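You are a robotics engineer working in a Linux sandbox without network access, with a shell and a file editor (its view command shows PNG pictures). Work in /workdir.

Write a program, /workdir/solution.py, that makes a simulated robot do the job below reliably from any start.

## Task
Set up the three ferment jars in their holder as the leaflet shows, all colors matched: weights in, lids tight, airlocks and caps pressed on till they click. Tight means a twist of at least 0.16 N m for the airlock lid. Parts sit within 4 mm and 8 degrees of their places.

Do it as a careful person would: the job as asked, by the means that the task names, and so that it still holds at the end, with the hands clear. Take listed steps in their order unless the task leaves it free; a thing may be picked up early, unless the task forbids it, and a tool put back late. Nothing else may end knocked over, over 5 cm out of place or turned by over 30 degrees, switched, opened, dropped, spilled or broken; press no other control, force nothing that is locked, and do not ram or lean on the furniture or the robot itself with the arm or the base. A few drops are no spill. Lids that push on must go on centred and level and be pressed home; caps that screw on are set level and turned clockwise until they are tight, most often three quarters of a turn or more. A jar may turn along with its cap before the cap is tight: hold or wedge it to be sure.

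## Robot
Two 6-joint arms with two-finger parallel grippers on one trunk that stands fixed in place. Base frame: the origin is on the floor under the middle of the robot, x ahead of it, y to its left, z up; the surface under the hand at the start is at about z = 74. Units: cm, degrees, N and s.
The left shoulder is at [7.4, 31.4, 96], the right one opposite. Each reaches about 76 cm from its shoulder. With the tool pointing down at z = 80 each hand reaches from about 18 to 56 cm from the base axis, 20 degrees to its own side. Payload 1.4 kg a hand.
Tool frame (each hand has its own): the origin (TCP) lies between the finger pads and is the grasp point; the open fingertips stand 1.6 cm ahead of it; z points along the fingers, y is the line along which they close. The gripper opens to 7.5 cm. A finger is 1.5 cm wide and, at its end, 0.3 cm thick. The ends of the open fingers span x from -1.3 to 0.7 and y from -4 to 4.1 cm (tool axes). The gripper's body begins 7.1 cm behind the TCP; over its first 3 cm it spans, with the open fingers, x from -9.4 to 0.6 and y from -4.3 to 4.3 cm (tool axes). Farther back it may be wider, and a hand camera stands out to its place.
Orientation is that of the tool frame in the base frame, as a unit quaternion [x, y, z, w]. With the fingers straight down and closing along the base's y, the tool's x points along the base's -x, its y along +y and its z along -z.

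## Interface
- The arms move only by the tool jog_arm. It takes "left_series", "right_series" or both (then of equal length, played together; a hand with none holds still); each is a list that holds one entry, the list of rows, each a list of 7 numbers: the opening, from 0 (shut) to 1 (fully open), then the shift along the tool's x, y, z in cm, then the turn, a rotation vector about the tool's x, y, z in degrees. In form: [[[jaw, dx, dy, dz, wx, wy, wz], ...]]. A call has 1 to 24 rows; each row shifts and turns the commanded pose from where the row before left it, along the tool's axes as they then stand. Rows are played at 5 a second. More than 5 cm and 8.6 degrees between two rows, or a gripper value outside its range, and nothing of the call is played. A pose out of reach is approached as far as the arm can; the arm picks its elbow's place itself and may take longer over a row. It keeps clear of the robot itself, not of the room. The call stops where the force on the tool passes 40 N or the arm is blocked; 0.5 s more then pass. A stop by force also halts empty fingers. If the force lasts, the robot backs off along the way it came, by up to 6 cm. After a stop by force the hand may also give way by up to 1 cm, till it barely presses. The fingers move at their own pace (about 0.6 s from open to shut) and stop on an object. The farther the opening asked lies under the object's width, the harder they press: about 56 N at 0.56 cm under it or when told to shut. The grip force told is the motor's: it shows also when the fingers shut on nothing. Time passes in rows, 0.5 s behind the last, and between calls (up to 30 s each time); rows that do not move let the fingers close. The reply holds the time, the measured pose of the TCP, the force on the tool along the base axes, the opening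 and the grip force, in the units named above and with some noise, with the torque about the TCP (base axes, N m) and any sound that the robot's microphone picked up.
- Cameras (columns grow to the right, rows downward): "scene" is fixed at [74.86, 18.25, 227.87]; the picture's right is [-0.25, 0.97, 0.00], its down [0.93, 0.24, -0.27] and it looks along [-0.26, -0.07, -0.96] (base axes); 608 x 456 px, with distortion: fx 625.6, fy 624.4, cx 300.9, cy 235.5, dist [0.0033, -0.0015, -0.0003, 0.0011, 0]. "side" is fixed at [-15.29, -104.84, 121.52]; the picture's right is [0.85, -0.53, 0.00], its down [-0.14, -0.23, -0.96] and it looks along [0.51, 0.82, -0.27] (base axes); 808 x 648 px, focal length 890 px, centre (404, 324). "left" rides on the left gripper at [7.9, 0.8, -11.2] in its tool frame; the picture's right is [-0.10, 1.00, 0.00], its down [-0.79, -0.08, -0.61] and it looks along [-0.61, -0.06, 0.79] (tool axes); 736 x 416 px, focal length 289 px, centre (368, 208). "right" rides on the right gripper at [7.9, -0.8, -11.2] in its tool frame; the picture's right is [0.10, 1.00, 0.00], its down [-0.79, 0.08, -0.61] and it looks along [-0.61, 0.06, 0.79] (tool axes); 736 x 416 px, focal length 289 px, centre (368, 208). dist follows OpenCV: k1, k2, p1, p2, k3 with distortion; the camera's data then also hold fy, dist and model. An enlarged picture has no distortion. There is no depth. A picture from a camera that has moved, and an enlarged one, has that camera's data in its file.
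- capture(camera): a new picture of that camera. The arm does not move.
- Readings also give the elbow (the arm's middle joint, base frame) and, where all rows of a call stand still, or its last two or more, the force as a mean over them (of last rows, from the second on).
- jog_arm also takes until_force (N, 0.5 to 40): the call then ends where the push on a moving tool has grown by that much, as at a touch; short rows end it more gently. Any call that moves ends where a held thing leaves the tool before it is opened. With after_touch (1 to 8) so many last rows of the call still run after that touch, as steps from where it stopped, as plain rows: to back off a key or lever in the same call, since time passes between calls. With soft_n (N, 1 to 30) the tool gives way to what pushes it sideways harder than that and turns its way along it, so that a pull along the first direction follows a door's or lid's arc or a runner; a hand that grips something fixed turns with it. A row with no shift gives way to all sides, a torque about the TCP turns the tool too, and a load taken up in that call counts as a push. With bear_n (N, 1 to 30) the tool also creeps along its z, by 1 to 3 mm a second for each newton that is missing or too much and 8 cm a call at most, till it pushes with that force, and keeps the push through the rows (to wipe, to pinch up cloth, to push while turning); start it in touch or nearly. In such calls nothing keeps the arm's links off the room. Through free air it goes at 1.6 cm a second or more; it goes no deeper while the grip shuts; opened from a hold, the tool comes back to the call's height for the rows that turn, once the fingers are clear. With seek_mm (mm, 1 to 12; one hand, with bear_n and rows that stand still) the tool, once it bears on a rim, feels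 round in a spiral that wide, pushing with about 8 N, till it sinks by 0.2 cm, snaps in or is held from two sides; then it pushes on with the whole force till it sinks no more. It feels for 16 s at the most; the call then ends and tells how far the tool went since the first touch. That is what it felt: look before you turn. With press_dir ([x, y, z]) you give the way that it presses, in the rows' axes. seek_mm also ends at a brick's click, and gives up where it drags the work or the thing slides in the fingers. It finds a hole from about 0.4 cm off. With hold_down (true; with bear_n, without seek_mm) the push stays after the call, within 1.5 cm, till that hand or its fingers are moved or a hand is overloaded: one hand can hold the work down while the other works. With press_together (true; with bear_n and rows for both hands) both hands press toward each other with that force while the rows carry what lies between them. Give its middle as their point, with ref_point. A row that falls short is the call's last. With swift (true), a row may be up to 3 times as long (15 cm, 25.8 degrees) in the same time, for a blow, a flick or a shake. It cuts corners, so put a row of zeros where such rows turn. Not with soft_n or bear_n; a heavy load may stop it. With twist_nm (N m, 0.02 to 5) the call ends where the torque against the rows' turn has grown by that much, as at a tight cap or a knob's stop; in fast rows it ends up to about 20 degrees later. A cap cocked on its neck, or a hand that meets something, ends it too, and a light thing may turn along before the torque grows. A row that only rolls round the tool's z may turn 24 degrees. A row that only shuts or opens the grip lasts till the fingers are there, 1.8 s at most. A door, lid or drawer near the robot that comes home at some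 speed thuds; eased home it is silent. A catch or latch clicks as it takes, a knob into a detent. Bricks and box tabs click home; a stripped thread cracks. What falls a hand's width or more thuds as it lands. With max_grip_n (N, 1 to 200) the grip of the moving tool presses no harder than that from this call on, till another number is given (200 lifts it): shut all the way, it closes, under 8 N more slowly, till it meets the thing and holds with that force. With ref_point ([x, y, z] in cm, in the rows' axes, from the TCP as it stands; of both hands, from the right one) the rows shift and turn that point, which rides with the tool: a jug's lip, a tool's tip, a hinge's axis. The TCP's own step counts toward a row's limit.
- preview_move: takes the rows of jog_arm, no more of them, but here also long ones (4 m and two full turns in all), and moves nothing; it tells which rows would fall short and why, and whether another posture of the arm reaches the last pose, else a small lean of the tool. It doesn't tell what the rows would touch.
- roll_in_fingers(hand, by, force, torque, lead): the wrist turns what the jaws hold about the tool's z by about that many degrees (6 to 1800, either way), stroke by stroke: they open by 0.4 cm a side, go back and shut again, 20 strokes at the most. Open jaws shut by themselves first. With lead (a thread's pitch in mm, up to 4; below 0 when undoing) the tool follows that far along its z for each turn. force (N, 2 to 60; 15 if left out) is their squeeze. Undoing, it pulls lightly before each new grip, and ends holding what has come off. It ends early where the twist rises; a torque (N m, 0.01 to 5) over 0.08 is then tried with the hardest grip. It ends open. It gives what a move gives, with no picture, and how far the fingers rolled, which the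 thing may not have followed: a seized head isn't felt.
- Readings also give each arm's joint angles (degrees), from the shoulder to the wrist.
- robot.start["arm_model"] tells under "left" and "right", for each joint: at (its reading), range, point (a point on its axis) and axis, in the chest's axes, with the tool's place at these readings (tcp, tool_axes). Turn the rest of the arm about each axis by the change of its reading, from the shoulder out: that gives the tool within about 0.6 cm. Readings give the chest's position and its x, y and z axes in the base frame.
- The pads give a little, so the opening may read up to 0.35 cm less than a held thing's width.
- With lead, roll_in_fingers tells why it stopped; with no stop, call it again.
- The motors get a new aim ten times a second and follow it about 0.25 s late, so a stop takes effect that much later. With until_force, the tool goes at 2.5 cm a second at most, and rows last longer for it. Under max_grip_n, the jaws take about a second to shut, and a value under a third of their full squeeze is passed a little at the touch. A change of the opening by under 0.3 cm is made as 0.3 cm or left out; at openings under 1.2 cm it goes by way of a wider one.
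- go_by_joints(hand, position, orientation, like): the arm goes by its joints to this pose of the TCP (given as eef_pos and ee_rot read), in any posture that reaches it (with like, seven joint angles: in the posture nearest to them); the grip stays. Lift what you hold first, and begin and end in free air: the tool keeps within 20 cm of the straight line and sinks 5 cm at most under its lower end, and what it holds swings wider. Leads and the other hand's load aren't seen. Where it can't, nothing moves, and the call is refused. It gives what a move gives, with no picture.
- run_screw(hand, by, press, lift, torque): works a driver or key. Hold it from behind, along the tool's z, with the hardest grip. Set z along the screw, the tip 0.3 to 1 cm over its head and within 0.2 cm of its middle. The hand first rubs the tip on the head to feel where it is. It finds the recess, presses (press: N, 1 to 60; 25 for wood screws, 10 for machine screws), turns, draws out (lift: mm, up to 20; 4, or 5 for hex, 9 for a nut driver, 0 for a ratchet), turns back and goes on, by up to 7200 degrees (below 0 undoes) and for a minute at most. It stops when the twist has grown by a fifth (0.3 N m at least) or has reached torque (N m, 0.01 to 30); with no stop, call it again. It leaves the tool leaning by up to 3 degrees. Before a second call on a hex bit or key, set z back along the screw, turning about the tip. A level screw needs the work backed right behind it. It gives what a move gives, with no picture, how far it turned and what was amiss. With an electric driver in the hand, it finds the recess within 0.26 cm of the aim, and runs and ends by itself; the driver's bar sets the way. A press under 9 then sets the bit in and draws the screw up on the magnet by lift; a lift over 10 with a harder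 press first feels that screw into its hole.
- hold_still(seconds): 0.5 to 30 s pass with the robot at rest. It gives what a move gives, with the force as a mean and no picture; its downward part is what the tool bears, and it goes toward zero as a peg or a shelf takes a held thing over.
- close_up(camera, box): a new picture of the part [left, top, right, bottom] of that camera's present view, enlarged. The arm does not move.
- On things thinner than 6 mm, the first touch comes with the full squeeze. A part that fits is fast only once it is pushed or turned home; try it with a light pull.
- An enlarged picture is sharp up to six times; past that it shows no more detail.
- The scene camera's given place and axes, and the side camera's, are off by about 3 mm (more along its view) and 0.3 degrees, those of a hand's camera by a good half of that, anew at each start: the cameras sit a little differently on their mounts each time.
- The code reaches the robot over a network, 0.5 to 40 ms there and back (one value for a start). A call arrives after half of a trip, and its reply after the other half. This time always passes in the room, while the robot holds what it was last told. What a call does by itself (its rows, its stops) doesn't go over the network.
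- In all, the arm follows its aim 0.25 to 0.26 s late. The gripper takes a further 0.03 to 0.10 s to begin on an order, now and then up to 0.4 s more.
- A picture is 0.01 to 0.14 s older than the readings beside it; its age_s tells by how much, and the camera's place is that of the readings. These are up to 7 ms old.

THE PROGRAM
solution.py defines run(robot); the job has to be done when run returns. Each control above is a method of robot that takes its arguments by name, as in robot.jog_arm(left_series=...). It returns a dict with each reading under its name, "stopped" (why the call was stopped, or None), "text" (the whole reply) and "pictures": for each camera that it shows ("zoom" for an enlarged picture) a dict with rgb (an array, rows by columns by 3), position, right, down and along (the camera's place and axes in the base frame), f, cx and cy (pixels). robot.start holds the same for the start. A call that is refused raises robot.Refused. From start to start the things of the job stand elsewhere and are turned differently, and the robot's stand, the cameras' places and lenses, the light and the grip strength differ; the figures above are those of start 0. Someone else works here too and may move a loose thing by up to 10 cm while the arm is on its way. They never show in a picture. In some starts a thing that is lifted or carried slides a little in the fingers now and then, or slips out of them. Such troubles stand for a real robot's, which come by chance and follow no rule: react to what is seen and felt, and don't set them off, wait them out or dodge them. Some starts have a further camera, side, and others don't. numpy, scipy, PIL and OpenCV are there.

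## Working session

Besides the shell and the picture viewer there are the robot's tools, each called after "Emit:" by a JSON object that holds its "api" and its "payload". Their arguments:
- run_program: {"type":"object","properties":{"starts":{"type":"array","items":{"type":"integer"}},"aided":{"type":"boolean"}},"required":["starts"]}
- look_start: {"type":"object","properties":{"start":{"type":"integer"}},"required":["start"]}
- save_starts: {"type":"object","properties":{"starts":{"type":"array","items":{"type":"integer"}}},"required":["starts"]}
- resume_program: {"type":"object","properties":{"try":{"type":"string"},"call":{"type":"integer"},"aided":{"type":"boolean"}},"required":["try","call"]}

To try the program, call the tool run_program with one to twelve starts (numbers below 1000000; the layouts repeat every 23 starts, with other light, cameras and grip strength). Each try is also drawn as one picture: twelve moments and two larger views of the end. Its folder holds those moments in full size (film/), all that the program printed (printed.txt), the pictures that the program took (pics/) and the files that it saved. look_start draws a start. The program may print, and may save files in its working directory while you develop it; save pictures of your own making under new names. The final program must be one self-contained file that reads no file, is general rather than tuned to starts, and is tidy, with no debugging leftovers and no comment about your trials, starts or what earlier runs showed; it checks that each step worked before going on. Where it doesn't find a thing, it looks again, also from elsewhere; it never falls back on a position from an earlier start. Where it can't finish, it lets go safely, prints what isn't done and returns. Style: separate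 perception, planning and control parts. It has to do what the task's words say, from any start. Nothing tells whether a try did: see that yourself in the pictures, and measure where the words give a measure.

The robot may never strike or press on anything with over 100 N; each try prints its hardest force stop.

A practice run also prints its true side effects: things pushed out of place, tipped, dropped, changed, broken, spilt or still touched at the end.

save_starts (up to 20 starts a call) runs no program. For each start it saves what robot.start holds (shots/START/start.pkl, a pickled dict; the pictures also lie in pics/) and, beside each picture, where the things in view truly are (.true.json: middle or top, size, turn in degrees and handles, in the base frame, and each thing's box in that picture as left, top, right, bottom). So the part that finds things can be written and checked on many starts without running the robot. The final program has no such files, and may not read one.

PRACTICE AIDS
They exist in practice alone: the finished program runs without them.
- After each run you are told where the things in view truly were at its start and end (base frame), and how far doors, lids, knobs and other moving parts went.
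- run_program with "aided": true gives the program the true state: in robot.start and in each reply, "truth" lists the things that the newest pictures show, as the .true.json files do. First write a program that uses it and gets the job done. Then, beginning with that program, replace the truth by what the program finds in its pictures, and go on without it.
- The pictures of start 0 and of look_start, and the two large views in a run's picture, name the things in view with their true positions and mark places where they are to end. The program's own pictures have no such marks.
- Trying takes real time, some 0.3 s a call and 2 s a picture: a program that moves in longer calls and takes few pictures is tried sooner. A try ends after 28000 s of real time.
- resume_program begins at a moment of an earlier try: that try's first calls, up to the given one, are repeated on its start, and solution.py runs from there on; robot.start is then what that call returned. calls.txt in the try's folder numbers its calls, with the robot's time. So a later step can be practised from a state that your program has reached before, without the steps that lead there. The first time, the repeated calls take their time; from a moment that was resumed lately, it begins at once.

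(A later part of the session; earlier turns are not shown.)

```bash
cd /workdir && cat src/f_tasks.py
```

```text
# ======================================================================================
# Planning: which hand takes a part, how, and whether it sets it down on the way
# ======================================================================================

PINCH = np.array([0.1, 0.0, 1.0])       # the point between the pads that comes onto a part's axis
REGRASP_COST = 1.5


def way_out(poses):
    """The direction in which the hand leaves a grasp: up, and back along its fingers."""
    y, z = poses[..., :3, 1], poses[..., :3, 2]
    return unit(UP - y * y[..., 2:] - z)


def standoff(arm, T):
    """The pose from which the hand looks at what it grasps at T: as far back as it gets with ease."""
    backs = np.array([4.5, 3.5, 2.5, 1.5, 0.8])
    poses = np.array([shifted(T, back * way_out(T)) for back in backs])
    return poses[np.argmin(arm.strain(poses) - backs)]


def spins(kind):
    """The turns about its axis that leave a part as it was."""
    return np.array([pose(rotation=rot(UP * a * DEG)) for a in range(0, 360, 90 if kind == 'jar' else 10)])


class Grip:
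    """One way to hold a part: offsets are the hand's poses in the part's frame, all round its axis."""

    def __init__(self, kind, height, width, tilt, turn=0, cost=0.0, final=True, deeper=0.0):
        R = hand_rotation(turn * DEG, tilt * DEG)
        self.offsets = spins(kind) @ pose(height * UP - R @ (PINCH - deeper * UP), R)
        self.height, self.width, self.tilt, self.final = height, width, tilt, final
        self.cost = cost + 0.4 * (min(abs(tilt - 10), 70) / 45) ** 2


GRIPS = {
    'jar': [Grip('jar', 9.8, 5.15, tilt, turn) for tilt in range(0, 50, 7) for turn in range(0, 90, 15)],
    'weight': [Grip('weight', 2.45, 1.3, tilt) for tilt in range(0, 56, 5)],
    'lid': [Grip('lid', 1.05, 5.76, tilt) for tilt in range(0, 56, 5)],
    'cap': [Grip('cap', 1.0, 3.9, tilt) for tilt in range(0, 61, 5)],
    'airlock': [Grip('airlock', height, width, tilt, 0, cost, height > 2)
                for height, width, cost in ((5.6, 3.2, 0), (4.4, 3.2, 0.1), (3.1, 3.2, 0.3), (0.6, 1.0, 0.8))
                for tilt in np.r_[0:82:7.5, 90:150:15, -135:-44:15]],
}
TURNING_GRIPS = [Grip('lid', 0.85, 5.76, tilt, deeper=0.3) for tilt in range(0, 66, 5)]
WAISTS = {'jar': ((5.2, 5.8), (7.2, 5.8)), 'weight': ((0.6, 4.2),), 'lid': ((0.8, 5.76),), 'cap': ((0.55, 3.9),)}


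def untried(part, grips):
    return [grip for grip in grips if grip not in part.tried] or grips


def reach_cost(arm, poses, rise):
    """How awkward it is for the arm to be at each pose and to rise from there."""
    cost = np.full(len(poses), np.inf)
    hanging = poses[:, 2, 2] < -0.1
    cost[hanging] = np.maximum(arm.strain(poses[hanging]), arm.strain(moved(poses[hanging], rise * UP)))
    return cost


def room_at(poses, opening, things):
    """The hand's clearance on its way into each pose. It may come nearer to what bears the part."""
    way = np.concatenate([moved(poses, back * way_out(poses)) for back in (0, 1.5, 4)])
    points = HAND_POINTS.at(opening)
    bearing = [thing for thing in things if thing.kind in BOARD_SIZES
               or np.linalg.norm(thing.T[:2, 3] - apply(poses[0], PINCH)[:2]) < 1]
    room = np.minimum(clearance(way, points, bearing) + 0.5,
                      clearance(way, points, [thing for thing in things if thing not in bearing], False))
    return room.reshape(3, -1).min(0)


def best_pose(arm, poses, opening, things, rise):
    """The cost of the easiest of these hand poses, and that pose."""
    cost = reach_cost(arm, poses, rise)
    order = np.argsort(cost)[:(cost < 5).sum()]
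    best = (np.inf, None)
    for some in np.split(order, [3, 9]):
        if len(some) and cost[some[0]] < best[0] - 0.05:
            room = room_at(poses[some], opening, things)
            total = cost[some] + np.where(room > -0.4, 3 * np.maximum(0, 0.8 - room) ** 2, np.inf)
            best = min(best, (total.min(), poses[some[total.argmin()]]), key=first)
    return best


def best_grasp(arm, grip, T, things):
    return best_pose(arm, T @ grip.offsets, grip.width + 1.2, things, 2.5)


def best_release(arm, kind, offsets, width, seat, things):
    """The same for letting go at a seat, with the height from which a weight drops the last bit."""
    best = (np.inf, None, 0)
    for drop in (0.1, 0.45, 0.8, 1.2) if kind == 'weight' else (0,):
        if drop < best[0]:
            cost, T = best_pose(arm, shifted(seat, drop * UP) @ offsets, width + 0.8, things, SPECS[kind].travel + 1.5 - drop)
            best = min(best, (cost + drop, T, drop), key=first)
    return best


def widest_opening(T, width, things):
    openings = np.minimum(width + np.array([2.4, 2.0, 1.6, 1.2, 0.9]), 7.45)
    return max(openings, key=lambda opening: min(room_at(T[None], opening, things)[0], (opening - width) / 2))


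class Costs:
    """What each arm and grip costs with a part at T: bounds from reach alone, the rest only when asked for."""

    def __init__(self, arms, grips, T, exact):
        poses = T @ np.concatenate([grip.offsets for grip in grips])
        self.bounds = {(arm, grip): grip.cost / 2 + cost.min() for arm in arms
                       for grip, cost in zip(grips, np.split(reach_cost(arm, poses, 2.5), len(grips)))}
        self.of = functools.cache(lambda key: key[1].cost / 2 + exact(*key))


def cheapest(keys, count, *costs):
    """The keys with the lowest sum of these costs, each with that sum."""
    found = []
    for bound, key in sorted(((sum(c.bounds.get(key, np.inf) for c in costs), key) for key in keys), key=first):
        if bound >= (found[-1][0] - 0.05 if len(found) == count else np.inf):
            break
        found = sorted(found + [(sum(c.of(key) for c in costs), key)], key=first)[:count]
    return [(cost, key) for cost, key in found if np.isfinite(cost)]


def free_places(things):
    """Places on the bare table where a part may lie between two grasps, each with the cost of its being crowded."""
    grid = table_grid((24, -35), (49, 50), TABLE, 5.0).reshape(-1, 3)
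    ring = np.vstack([outline(0.3, radius, count=16) for radius in (1, 3.2, 5.5)])
    room = clearance(np.array([pose(place) for place in grid]), ring, things, False)
    return grid[room > 0.5], 0.2 * (2 - room[room > 0.5])


def free_spots(part, things):
    """The poses in which a part may lie at those places, with the same costs."""
    places, crowding = free_places(things)
    ways = rests(part.kind, SPECS[part.kind].tilts[0], 30)
    return np.array([shifted(T, place) for place in places for T in ways]), np.repeat(crowding, len(ways))


class Move(NamedTuple):
    """An arm takes a part with a grip, to its seat or else to a spot on the table."""
    cost: float
    arm: object = None
    grip: Grip = None
    spot: np.ndarray = None


def leg_costs(arms, costs, spots):
    """The likeliest arms and grips for one leg, and what each costs when that leg ends at each spot."""
    keys, totals = [], [np.full(len(spots), np.inf)]
    for arm, steep in itertools.product(arms, range(-1, 2)):
        own = [key for key in costs.bounds if key[0] is arm and np.clip(key[1].tilt // 60, -1, 1) == steep]
        for cost, (arm, grip) in cheapest(own, 3, costs):
            poses = spots[:, None] @ grip.offsets
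            room = (poses[:12, :, 2, :3] @ HAND_POINTS.at(grip.width + 1.2).T).min(-1) + poses[:12, :, 2, 3] - TABLE
            room = np.resize(room, poses.shape[:2])
            there = np.where(room > 0.1, 3 * np.maximum(0, 0.3 - room) ** 2, np.inf)
            there[room > 0.1] += reach_cost(arm, poses[room > 0.1], 0)
            keys.append((arm, grip))
            totals.insert(-1, cost + grip.cost / 2 + there.min(1))
    return keys, np.array(totals)


def plan_move(arms, part, seat, things, rough=False):
    """The next move for a part: straight to its seat, or by way of the table for a better grasp."""
    grips = untried(part, GRIPS[part.kind])
    picks = Costs(arms, grips, part.T, lambda arm, grip: best_grasp(arm, grip, part.T, things)[0])
    places = Costs(arms, [grip for grip in grips if grip.final], seat,
                   lambda arm, grip: best_release(arm, part.kind, grip.offsets, grip.width, seat, things)[0])
    best = min([Move(cost, *key) for cost, key in cheapest(picks.bounds, 1, picks, places)], default=Move(np.inf))
    if best.cost < REGRASP_COST:
        return best
    detour = REGRASP_COST + sum(min(cheapest(c.bounds, 1, c), default=[np.inf])[0] for c in (picks, places))
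    if rough or best.cost <= detour:
        return best._replace(cost=min(best.cost, detour))
    spots, crowding = free_spots(part, things)
    extra = REGRASP_COST + crowding + 0.01 * np.linalg.norm(spots[:, :2, 3] - (part.T[:2, 3] + seat[:2, 3]) / 2, axis=1)
    (takers, there), (bringers, onward) = leg_costs(arms, picks, spots), leg_costs(arms, places, spots)
    totals = there.min(0) + onward.min(0) + extra
    for i in np.argsort(totals)[:60]:
        if totals[i] >= best.cost - 0.05:
            break
        legs = (takers[there[:, i].argmin()], bringers[onward[:, i].argmin()])
        cost = picks.of(legs[0]) + places.of(legs[1]) + extra[i]
        cost += sum(grip.cost / 2 + best_grasp(arm, grip, spots[i], things)[0] for arm, grip in legs)
        best = min(best, Move(cost, *legs[0], spots[i]), key=first)
    return best


def plan_next(arms, world, parts):
    """Of these parts, the one to fit next: that which the others would hinder the most if they went first."""
    def urgency(part):
        now = plan_move(arms, part, world.seat(part), world.known([part]), True).cost
        others = [Thing(other.kind, T=world.seat(other)) for other in parts if other is not part]
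        later = plan_move(arms, part, world.seat(part), world.known(parts) + others, True).cost
        distance = min(np.linalg.norm((world.seat(part)[:3, 3] - arm.chain.points[0])[:2]) for arm in arms)
        return min(later, 20) - min(now, 25) + 0.02 * distance

    return parts[0] if len(parts) == 1 else max(parts, key=urgency)


def releases(kind, local, width):
    """The hand's poses over the origin for letting go of a part that it holds that way, tilted by more and more.

    Each comes with a cost: for how far from the usual the part will come to lie, and for how far it falls.
    """
    spec, shape, swings = SPECS[kind], SHAPES[kind], np.arange(-36, 80, 2)
    hands = np.array([pose(rotation=hand_rotation(0, swing * DEG)) for swing in swings])
    parts = hands @ local
    lowest = np.minimum((parts[:, 2, :3] @ shape.extent.T).min(1) + parts[:, 2, 3],
                        (hands[:, 2, :3] @ HAND_POINTS.at(width + 1.2).T).min(1) - 0.7)
    costs = (swings / 65) ** 4
    for i, (T, tilt) in enumerate(zip(parts, tilt_of(parts))):
        usual, *others = spec.tilts
        end = usual if abs(tilt - usual) <= spec.tipping else min([other for other in others if other > tilt - 3] or others[-1:])
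        fall = apply(T, shape.middle)[2] - lowest[i] - apply(rests(kind, end, 360)[0], shape.middle)[2]
        costs[i] += abs(end - usual) / 25 + abs(tilt - end) / 60 + abs(tilt - usual) / 100 + max(fall, 0) * (0.4 + spec.weight)
    return moved(hands, -lowest[:, None] * UP), costs


@functools.cache
def righting_grips(kind):
    """Grips from all sides on an overturned part, each costed by the best way to let go of it again."""
    grips = [Grip(kind, *waist, tilt, final=False) for waist in WAISTS[kind] for tilt in np.arange(-180, 180, 7.5)]
    for grip in grips:
        grip.cost = 2 * releases(kind, inv(grip.offsets[0]), grip.width)[1].min()
    return grips


def plan_righting(arms, part, things):
    """The move that lets an overturned part be put down as near to upright as one grasp can."""
    picks = Costs(arms, untried(part, righting_grips(part.kind)), part.T, lambda arm, grip: best_grasp(arm, grip, part.T, things)[0])
    return min([Move(cost, *key) for cost, key in cheapest(picks.bounds, 1, picks)], default=Move(np.inf))


def plan_set_down(arm, things):
    """The pose in which the arm best leaves what it holds on the table, handy for the next grasp; or None."""
    part = arm.held
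    hands, costs = releases(part.kind, part.local, arm.grip.width)
    places, crowding = free_places(things)
    outward = (places - arm.chain.points[0]) * (1, 1, 0)
    handy = crowding + 0.02 * np.linalg.norm(places - part.T[:3, 3], axis=1) + ((np.linalg.norm(outward, axis=1) - 33) / 15) ** 2
    poses, totals = [], []
    for i, yaw in itertools.product(np.argsort(costs)[:16], range(0, 360, 30)):
        poses.append(moved(np.tile(turned(hands[i], UP * yaw * DEG, np.zeros(3)), (len(places), 1, 1)), places))
        axis = (poses[-1][0] @ part.local)[:3, 2]
        totals.append(costs[i] + handy + 0.5 * (unit(outward) @ axis) ** 2 + reach_cost(arm, poses[-1], 2.5))
    poses, totals = np.concatenate(poses), np.concatenate(totals)
    for i in np.argsort(totals)[:min(80, np.isfinite(totals).sum())]:
        if room_at(poses[i:i + 1], arm.grip.width + 1.2, things)[0] > 0.6:
            return poses[i] @ part.local
    return None


class Hold(NamedTuple):
    """An arm takes hold of a seated part with its hand at T, and can turn it by arc from there."""
    cost: float
    arm: object = None
    grip: Grip = None
    T: np.ndarray = None
    arc: float = 0.0


def plan_press(arms, part, things):
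    """The hold from which a seated part can be pressed the hardest."""
    holds = [Hold(np.inf)]
    for arm, grip in itertools.product(arms, untried(part, GRIPS[part.kind])):
        cost, T = best_grasp(arm, grip, part.T, things) if grip.final else (np.inf, None)
        if np.isfinite(cost):
            holds.append(Hold(cost + grip.cost + 200 / min(arm.hardest_push(T), 45), arm, grip, T))
    return min(holds, key=first)


def plan_turn(arms, lid, things):
    """The hold from which a seated lid can be turned the farthest with ease, up to half a turn."""
    holds, points = [Hold(np.inf)], HAND_POINTS.at(7.3)
    for arm, grip in itertools.product(arms, untried(lid, TURNING_GRIPS)):
        poses = (lid.T @ grip.offsets)[::-1]
        q = arm.joints_for(poses)
        strain = np.maximum(arm.chain.strain(q), arm.strain(moved(poses, 1.5 * UP)))
        free = strain < 2.0
        if free.any():
            free[free] = clearance(poses[free], points, things) > 0.15
        onward = free & np.roll(free, -1) & (np.abs(np.roll(q, -1, axis=0) - q).max(1) < 0.6)
        for start in np.flatnonzero(onward):
            for steps in range(1, np.argmin(np.r_[np.roll(onward, -start)[:18], False]) + 1):
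                cost = 30 / steps + strain[start] + np.roll(strain, -start)[:steps + 1].max() / 2 + grip.cost
                holds.append(Hold(cost, arm, grip, poses[start], steps * 10 * DEG))
    return min(holds, key=first)


def plan_lookouts(spotter, arm, points, things, eye, elevations):
    """Poses from which a free hand sees these points past the other arm, and from another side than eye; the best first."""
    target = points.mean(0)
    own = unit(eye - target)
    poses, costs = [], []
    for azimuth, elevation, distance, slant in itertools.product(range(0, 360, 12), elevations, (27, 32, 39, 47), (12, 30, 48)):
        ray = np.cos(elevation * DEG) * level(azimuth * DEG) + np.sin(elevation * DEG) * UP
        R = hand_rotation((azimuth + 180) * DEG, (90 - elevation - slant) * DEG)
        poses.append(pose(target + distance * ray - R @ spotter.mount[:3, 3], R))
        costs.append(3 * (ray @ own) ** 2 + 0.03 * distance + 0.015 * elevation)
    costs = np.array(costs) + spotter.strain(np.array(poses))
    blockers, best = [(thing.shape, thing.T) for thing in [*things, arm]], []
    for i in np.argsort(costs):
        if costs[i] >= min(best[-1][0] if len(best) == 4 else 5, 5):
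            break
        T = poses[i]
        apart = room_to_robot(spotter, spotter.joints_for(T), arm)
        if apart > 0.5 and clearance(T[None], HAND_POINTS.at(spotter.OPEN), things)[0] >= 1.6:
            view = View(spotter.lens, T @ spotter.mount, blockers + [(gripper_shape(spotter.OPEN), T)])
            hidden = 1 - view.shows(points, 10, 0.4).mean()
            best = sorted(best + [(costs[i] + 4 * hidden + 0.1 * max(0, 5 - apart), T)], key=first)[:4]
    return [T for _, T in best]
```

```bash
cd /workdir && cat src/f_plan.py src/g_control.py
```

```text
# ======================================================================================
# Planning: kinematics, clearance and routes
# ======================================================================================

class Chain:
    """The kinematics of one arm as its readings have it. Joint angles may come in batches."""

    USEFUL = ([-180, -180, 22, -180, 25, -180], [180, 180, 165, 180, 155, 180])     # keeps clear of singular postures

    def __init__(self, model, chest):
        real = [i for i, (low, high) in enumerate(model['range']) if high > low]
        self.real = real
        self.low, self.high = np.radians(np.clip(np.array(model['range'])[real].T, *self.USEFUL))
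        self.points = np.array(model['point'])[real] + chest
        self.axes = unit(np.array(model['axis'])[real])
        u, _, vt = np.linalg.svd(np.array(model['tool_axes']).T)
        self.tool = pose(np.array(model['tcp']) + chest, u @ vt)
        self.tool, self.points, axes = self.frames(-np.radians(model['at'])[real])
        self.axes, self.tool[:3, :3] = np.round(axes), np.round(self.tool[:3, :3])
        self.wrist = np.array([self.points[5, 0], self.points[0, 1], self.points[5, 2]])
        self.points[4:] = self.wrist

    def frames(self, q):
        """The tool's pose, and a point and the axis of each joint."""
        q = np.asarray(q, float)
        T = np.broadcast_to(np.eye(4), q.shape[:-1] + (4, 4))
        points, axes = [], []
        for i, (point, axis) in enumerate(zip(self.points, self.axes)):
            points.append(T[..., :3, :3] @ point + T[..., :3, 3])
            axes.append(T[..., :3, :3] @ axis)
            K, angle = np.cross(np.eye(3), axis), q[..., i, None, None]
            turn = np.zeros_like(T) + np.eye(4)
            turn[..., :3, :3] += np.sin(angle) * K + (1 - np.cos(angle)) * K @ K
            turn[..., :3, 3] = point - turn[..., :3, :3] @ point
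            T = T @ turn
        return T @ self.tool, np.stack(points, -2), np.stack(axes, -2)

    def forward(self, q):
        return self.frames(q)[0]

    def outline(self, q):
        """Some points on the hand, and some along each link from the base on."""
        T, joints, _ = self.frames(q)
        links = np.linspace(joints[..., :4, :], joints[..., 1:5, :], 6, axis=-2)
        hand = HAND_POINTS.sparse @ np.swapaxes(T[..., :3, :3], -1, -2) + T[..., None, :3, 3]
        return hand, links.reshape(*joints.shape[:-2], -1, 3)

    def jacobian(self, q, point=None):
        T, points, axes = self.frames(q)
        return np.c_[np.cross(axes, (T[:3, 3] if point is None else point) - points), axes].T

    def inverse(self, T):
        """The joint angles with the elbow up; not-a-number where the arm is too short."""
        base, shoulder, elbow, forearm = self.points[:4]
        wrist = T[..., :3, :3] @ apply(inv(self.tool), self.wrist) + T[..., :3, 3] - base
        bearing = np.arctan2(wrist[..., 1], wrist[..., 0])
        z = T[..., :3, 2]
        ahead = z[..., 0] * np.cos(bearing) + z[..., 1] * np.sin(bearing)
        aside = z[..., 1] * np.cos(bearing) - z[..., 0] * np.sin(bearing)
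        pitch = np.arctan2(ahead, z[..., 2]) % (2 * np.pi)

        def flat(v):
            return v[2] + 1j * v[0]

        goal = (wrist[..., 2] + 1j * np.hypot(wrist[..., 0], wrist[..., 1]) - flat(shoulder - base)
                - flat(self.wrist - forearm) * np.exp(1j * pitch))
        upper, lower = flat(elbow - shoulder), flat(forearm - elbow)
        cosine = (np.abs(goal) ** 2 - abs(upper) ** 2 - abs(lower) ** 2) / (2 * abs(upper * lower))
        with np.errstate(invalid='ignore'):
            bend = np.arccos(cosine) - np.angle(lower / upper)
            lean = np.angle(goal / (upper + lower * np.exp(1j * bend)))
        q = np.stack([bearing * self.axes[0, 2], lean, bend, pitch - lean - bend,
                      np.arccos(np.clip(aside * self.tool[1, 2], -1, 1)), 0 * bearing], -1)
        rest = np.swapaxes(self.forward(q)[..., :3, :3], -1, -2) @ T[..., :3, :3]
        q[..., 5] = np.arctan2(rest[..., 1, 0], rest[..., 0, 0]) * (self.axes[5] @ self.tool[:3, 2])
        return q

    def strain(self, q):
        """How awkward a posture is: 0 at ease, growing near the joints' ends and the arm's full stretch."""
        room = np.minimum(q - self.low, self.high - q) / DEG
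        comfort = np.array([20, 20, 45, 12, 35, 25])
        with np.errstate(invalid='ignore'):
            cost = (np.maximum(0, 1 - room / comfort) ** 2 * [1, 1, 3, 1, 1, 1]).sum(-1)
            return np.where((room > 1.5).all(-1), cost, np.inf)


def hand_rotation(yaw, tilt, lean=0.0):
    """Fingers down with the camera behind them; tilt swings them ahead, lean to their left (radians)."""
    return rot(UP * yaw) @ rot((lean, 0, 0)) @ rot((0, -tilt, 0)) @ np.diag([-1.0, 1, -1])


class HandPoints:
    """Points all over the hand in its tool frame, to measure its clearance."""

    def __init__(self):
        hulls = gripper_shape(0).hulls
        finger = np.vstack([surface_points(hulls[2], 0.7), hulls[2].points, surface_points(hulls[3], 1.5)])
        self.fingers = np.vstack([finger, finger * (1, -1, 1)])
        self.sides = np.repeat([[0, 0.5, 0], [0, -0.5, 0]], len(finger), axis=0)
        camera = Convex(box((6.7, -2.1, -13.2), (9.7, 2.1, -10.2)))
        stick = Convex(box((-1.5, -1.2, -12.2), (6.7, 1.2, -11.2)))
        wrist = box((-7.5, -3, -27), (-1.5, 3, -23.5))
        self.body = np.vstack([surface_points(hulls[4], 2.0), surface_points(hulls[5], 3.0),
                               surface_points(camera, 1.3), surface_points(stick, 2.0), wrist])
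        wide = self.at(7.5)
        self.sparse = wide[np.unique(np.round(wide / 4) @ (1, 1e3, 1e6), return_index=True)[1]]

    def at(self, width):
        return np.vstack([self.fingers + self.sides * width, self.body])


HAND_POINTS = HandPoints()
PLATFORM = Shape()      # what the arms stand on, with the room that the robot keeps round it
PLATFORM.solid(box((-15, -49, 60), (19.3, 49, 92.8)))


def room_to_robot(arm, q, other):
    """For each posture, the room to the other arm and to its own upper arm, beyond what the robot insists on."""
    def gap(a, b):
        return np.linalg.norm(a[..., :, None, :] - b[..., None, :, :], axis=-1).min((-1, -2))

    (hand, links), (other_hand, other_links) = arm.chain.outline(q), other.chain.outline(other.q)
    return np.min([gap(hand, other_hand) - 6.5, gap(hand, other_links) - 8, gap(links, other_hand) - 8,
                   gap(links, other_links) - 10, gap(hand, links[..., :12, :]) - 8.5], axis=0)


def clearance(poses, points, things, table=True):
    """For each pose, the least distance (up to 2) from the points, carried at that pose, to the things."""
    world = poses[:, :3, :3] @ points.T + poses[:, :3, 3:]
    low, high = world.min(2), world.max(2)
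    least = np.minimum(2.0, low[:, 2] - TABLE if table else np.full(len(poses), 2.0))
    for shape, T in [(PLATFORM, np.eye(4))] + [(thing.shape, thing.T) for thing in things]:
        corners = apply(T, shape.corners)
        first, last = corners.min(0) - 2, corners.max(0) + 2
        near = np.flatnonzero(((low < last) & (high > first)).all(1))
        if len(near):
            rows, columns = np.nonzero(((world[near] > first[:, None]) & (world[near] < last[:, None])).all(1))
            local = apply(inv(T), world[near[rows], :, columns])
            np.minimum.at(least, near[rows], np.min([hull.distance(local) for hull in shape.hulls], axis=0))
    return least


def straight(A, B, step=1.0, turn=5 * DEG):
    """Poses from A (left out) to B along a straight line."""
    d = difference(B, A)
    count = int(max(np.linalg.norm(d[:3]) / step, np.linalg.norm(d[3:]) / turn) - 1e-6) + 1
    return np.array([stepped(A, d * k / count) for k in range(1, count + 1)])


def within_reach(arm, poses):
    """Joint angles for these poses; those out of reach are drawn in, or tilted where the wrist's range ends."""
    poses = poses.copy()
    for _ in range(60):
        joints = arm.joints_for(poses)
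        short = ~(joints[:, 2] > arm.chain.low[2])
        if not short.any():
            break
        poses[short, :3, 3] -= 0.7 * unit((poses[short, :3, 3] - arm.chain.points[0]) * (1, 1, 0))
    return np.clip(joints, arm.chain.low + 1.5 * DEG, arm.chain.high - 1.5 * DEG)


def plan_route(arm, other, goal, points, things):
    """Joint angles that lead up, across and down to the goal: as low, and as little drawn in, as is clear."""
    start, end = arm.T, arm.joints_for(goal)
    if not np.isfinite(arm.chain.strain(end)):
        return None
    count = int(max(np.abs(end - arm.q).max() / (5 * DEG), np.linalg.norm(goal[:3, 3] - start[:3, 3]) / 1.5)) + 2
    across = arm.pose_at(np.linspace(arm.q, end, count))

    def room(joints):
        return np.minimum(clearance(arm.pose_at(joints), points, [*things, other]), room_to_robot(arm, joints, other) + 1.6)

    allowed = room(np.array([arm.q, end]))
    best = (-np.inf, None)
    heights = np.r_[0, np.arange(min(start[2, 3], goal[2, 3]) + 1.5, 108, 1.5)]
    radial = (across[:, :3, 3] - arm.chain.points[0]) * (1, 1, 0)
    for reach, height in [(99, height) for height in heights] + list(itertools.product((34, 28, 23, 19), heights[::2])):
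        raised = moved(across, np.maximum(0, height - across[:, 2:3, 3]) * UP)
        drawn = moved(raised, np.minimum(0, reach - np.linalg.norm(radial, axis=1))[:, None] * unit(radial))
        joints = within_reach(arm, np.concatenate([straight(start, raised[0], 1.5), straight(raised[0], drawn[0], 1.5), drawn[1:],
                                                   straight(drawn[-1], raised[-1], 1.5), straight(raised[-1], goal, 1.5)]))
        away = np.linalg.norm(arm.pose_at(joints)[:, None, :3, 3] - [start[:3, 3], goal[:3, 3]], axis=2)
        needed = np.minimum(1.6, (allowed - 0.25 + 0.15 * np.maximum(away - 4, 0)).min(1))
        spare = (room(joints) - needed).min()
        best = max(best, (spare, joints), key=first)
        if spare >= 0:
            break
    return best[1] if best[0] > -0.8 else None


PARKING = (48, 27, 99, 0)


def polar_pose(arm, outward, reach, height, tilt):
    """A hand pose by its bearing from the shoulder (degrees towards the arm's own side), reach, height and tilt."""
    shoulder = arm.chain.points[0] * (1, 1, 0)
    bearing = np.sign(shoulder[1]) * outward * DEG
    return pose(shoulder + reach * level(bearing) + height * UP, hand_rotation(bearing, tilt * DEG))


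# ======================================================================================
# Control: one arm, with soft joints that stick
# ======================================================================================

class Trouble(Exception):
    """A step did not go as meant."""


class Stopped(Trouble):
    """The robot cut a move short."""


class NoRoute(Trouble):
    """Something is in an arm's way."""


class BadHold(Trouble):
    """A part has to be put down and taken anew."""


class Arm:
    """Drives an arm through the angles that its joints aim at, and tells where its hand truly is."""

    STIFFNESS = np.array([7500, 7000, 7000, 1300, 1300, 1300.0])        # N cm per radian
    FRICTION = np.radians([0.32, 0.62, 0.22, 0.38, 0.42, 0.33])         # how far a joint trails its aim
    SCATTER = np.radians([0.09, 0.12, 0.1, 0.13, 0.13, 0.13])           # how well it makes a small step
    PLAY = np.radians([0.14, 0, 0, 0, 0, 0])                            # how far it may be from its motor's angle
    OPEN = 7.5

    def __init__(self, robot, name, calibration):
        self.robot, self.name, self.errors = robot, name, calibration.errors[name]
        self.chain = Chain(robot.start['arm_model'][name], np.array(robot.start['chest position']))
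        self.clicks = 0
        self.q = np.radians(robot.start[f'{name}_joint angles'])[self.chain.real]
        self.read(robot.start)
        self.aim = self.motors
        self.lead = np.array([-self.FRICTION, self.FRICTION])
        self.opening = self.width
        self.load = 0.0
        self.held, self.grip = None, None
        self.lens = robot.start['pictures'][name]
        self.mount = inv(self.chain.forward(self.motors)) @ View(self.lens).camera

    def read(self, reply):
        def get(key):
            return np.array(reply[f'{self.name}_{key}'], float)

        self.motors = np.radians(get('joint angles'))[self.chain.real]
        self.locate(pose(get('eef_pos'), Rotation.from_quat(get('ee_rot')).as_matrix()))
        self.width = float(get('width'))
        self.force = get('mean force' if f'{self.name}_mean force' in reply else 'ft_force')
        self.torque = get('ft_torque')
        self.clicks += any(sound in str(reply.get('heard')) for sound in ('snap', 'click'))
        self.reply = reply

    def locate(self, reading):
        """Refines the motors' angles by a reading of the tool's pose. The joints follow where their play ends."""
        weight = 1 / np.r_[[0.012] * 3, [0.05 * DEG] * 3]
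        J = self.chain.jacobian(self.motors) * weight[:, None]
        gap = difference(reading, self.chain.forward(self.motors)) * weight
        self.motors = self.motors + np.linalg.solve(J.T @ J + np.eye(6) / (0.04 * DEG) ** 2, J.T @ gap)
        self.q = np.clip(self.q, self.motors - self.PLAY, self.motors + self.PLAY)

    # ---- where the hand truly is

    def _corrections(self):
        e = self.errors
        return shifted(turned(np.eye(4), e[9:12], self.chain.points[0]), e[6:9]), pose(e[12:15], rot(e[15:]))

    def pose_at(self, q):
        base, tool = self._corrections()
        return base @ self.chain.forward(q + self.errors[:6]) @ tool

    def joints_for(self, T):
        base, tool = self._corrections()
        return self.chain.inverse(inv(base) @ T @ inv(tool)) - self.errors[:6]

    @property
    def T(self):
        return self.pose_at(self.q)

    def sensitivity(self, q):
        """How the hand's true pose changes with each of the arm's errors."""
        T = self.pose_at(q)
        return np.c_[self.chain.jacobian(q), transport(T[:3, 3] - self.chain.points[0]),
                     np.kron(np.eye(2), T[:3, :3])]

    @property
    def shape(self):
        return gripper_shape(round(self.width, 1))

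    def holds(self):
        return self.width > self.grip.width - 0.7

    def strain(self, T):
        return self.chain.strain(self.joints_for(T))

    def hardest_push(self, T):
        """How hard the hand at T can push down before it lags its aim so far that it counts as blocked."""
        q = self.joints_for(T)
        return 21 / np.linalg.norm(self.chain.jacobian(q)[:3] @ self.give(UP, q=q))

    # ---- motion

    def give(self, force, point=None, torque=(0, 0, 0), q=None):
        """How far the joints must aim beyond their angles for the hand to exert this force and torque."""
        J = self.chain.jacobian(self.q if q is None else q, point)
        return J.T @ np.r_[force, np.multiply(torque, 100)] / self.STIFFNESS

    def rows_between(self, start, end):
        """The fewest rows that take the aim evenly from start to end."""
        for count in itertools.count(1):
            poses = self.chain.forward(np.linspace(start, end, count + 1))
            steps = np.linalg.inv(poses[:-1]) @ poses[1:]
            rows = np.c_[steps[:, :3, 3], Rotation.from_matrix(steps[:, :3, :3]).as_rotvec() / DEG]
            if (np.linalg.norm(rows.reshape(-1, 2, 3), axis=2) < (4.6, 8.2)).all():
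                return np.c_[np.full(count, np.clip(self.opening / self.OPEN, 0, 1)), rows].tolist()

    def play(self, aims, **options):
        """Sends these aims, one row each, and more where they lie far apart."""
        rows = [row for start, end in itertools.pairwise([self.aim, *aims]) for row in self.rows_between(start, end)]
        self.aim = np.array(aims[-1])
        for at in range(0, len(rows), 24):
            self.read(self.robot.jog_arm(**{f'{self.name}_series': [rows[at:at + 24]]}, **options))
            if self.reply['stopped']:
                self.aim, self.load = self.motors, 0.0
                raise Stopped(self.reply['stopped'])

    def follow(self, path, load=None, free=True, **options):
        """Takes the joints through these angles, each led by as much as friction and load hold it back.

        load is the weight that the hand is to bear by the end; below zero, it presses down.
        """
        if not np.isfinite(path).all():
            raise Trouble(f'the {self.name} arm cannot reach there')
        loads = np.linspace(self.load, self.load if load is None else load, len(path) + 1)[1:]
        aims, before, sense = [], self.q, np.zeros(6, int)
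        lead = self.aim - self.q - self.give(UP * self.load)
        lead = np.clip(lead, *self.lead)
        for q, self.load in zip(path, loads):
            moves = np.abs(q - before) > 0.04 * DEG
            sense = np.where(moves, np.sign(q - before), sense).astype(int)
            lead = np.where(moves, self.lead[(sense > 0).astype(int), range(6)], lead)
            before = np.where(moves, q, before)
            aims.append(q + lead + self.give(UP * self.load, q=q))
        self.play(aims, **options)
        if free and np.abs(path[-1] - self.q).max() > 6 * DEG:
            self.play([self.q])
            self.aim, self.load = self.motors, 0.0
            raise Stopped(f'the {self.name} arm was held up')
        if free:
            miss = np.clip(path[-1] - self.q, -self.FRICTION, self.FRICTION) * (sense != 0)
            self.lead += np.where([sense < 0, sense > 0], 0.6, 0.15) * miss
            middle = self.lead.mean(0)
            half = np.clip(self.lead[1] - middle, 0.6 * self.FRICTION, 1.7 * self.FRICTION)
            self.lead = np.array([middle - half, middle + half])

    def travel(self, path):
        """Follows a long path of joint angles at an even pace, with a gentle start and end."""
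        path, step = np.vstack([self.q, path]), 2.6 if self.held else 3.5
        poses = self.chain.forward(path)
        steps = np.array([difference(b, a) for a, b in zip(poses, poses[1:])])
        length = np.maximum(np.linalg.norm(steps[:, :3], axis=1) / step, np.linalg.norm(steps[:, 3:], axis=1) / (7 * DEG))
        along = np.r_[0, np.cumsum(length + 1e-6)]
        pace = np.r_[0.4, 0.8, np.ones(max(0, int(along[-1] - 1.3))), 0.7, 0.3]
        at = np.cumsum(pace) / pace.sum() * along[-1]
        self.follow(np.array([np.interp(at, along, joint) for joint in path.T]).T)

    def line(self, goal, step=1.2, **options):
        """Moves the hand straight to a pose."""
        self.follow(self.joints_for(straight(self.T, goal, step, 6 * DEG)), **options)

    def settle(self, goal, point=None, across=0.05, height=0.2, turn=0.7, tries=6):
        """Nudges the fewest joints till a point that rides with the hand is within these bounds of its goal."""
        local = np.zeros(3) if point is None else apply(inv(self.T), point)
        weight = 1 / np.r_[across, across, height, [turn * DEG] * 3]
        for _ in range(tries):
            T = self.T
            gap = np.r_[apply(goal, local) - apply(T, local), difference(goal, T)[3:]] * weight
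            if np.abs(gap).max() < 1:
                return True
            J = self.chain.jacobian(self.q, apply(T, local)) * weight[:, None]
            options = []
            for used in map(np.array, itertools.product((0, 1), repeat=6)):
                A = J * used
                step = np.linalg.solve(A.T @ A + np.eye(6) / (3 * DEG) ** 2, A.T @ gap)
                cost = ((gap - A @ step) ** 2).sum() + 0.5 * ((A * self.SCATTER) ** 2).sum()
                options.append((cost if used.any() else np.inf, step))
            self.follow([self.q + min(options, key=lambda option: option[0])[1]])
        return False

    def descend(self, goal, point):
        """Sinks to a pose in small steps, and keeps a point that rides with the hand right over its place there."""
        local = apply(inv(self.T), point)
        target = apply(goal, local)
        sense = np.sign(self.aim[0] - self.q[0] - self.lead[:, 0].mean())
        for _ in range(int((point[2] - target[2]) / 0.3) + 3):
            point = apply(self.T, local)
            if point[2] < target[2] + 0.12:
                break
            J = self.chain.jacobian(self.q, point)
            outward = np.cross(J[3:, 1], UP)
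            swing, ahead, rise = np.linalg.solve(np.column_stack([J[:3, 0], outward, UP]), target - point)
            step = np.linalg.solve(J, np.r_[0.7 * ahead * outward + max(-0.3, rise - 0.05) * UP, 0, 0, 0])
            if np.linalg.norm(swing * J[:3, 0]) > 0.04:
                step[0] = 0.9 * swing + 0.7 * (np.sign(swing) - sense) * self.FRICTION[0]
                sense = np.sign(swing)
            self.play([self.aim + step])

    def bear(self, load, rows=2):
        """Stays in place and bears this weight; below zero, it presses down."""
        self.follow([self.q] * rows, load, False)

    def push(self, force):
        """Pushes straight down with this force for a moment, and eases off again."""
        self.load = -2.0
        loads = np.r_[-force * np.array([0.25, 0.5, 0.7, 0.85, 1, 1, 1, 1, 0.8, 0.6, 0.4, 0.2]), self.load]
        self.play([self.q + self.give(load * UP) for load in loads])

    def set_opening(self, opening, force=None):
        """Moves the fingers while the arm stands still."""
        self.opening = opening
        self.play([self.aim] * 2, **({} if force is None else {'max_grip_n': force}))
```

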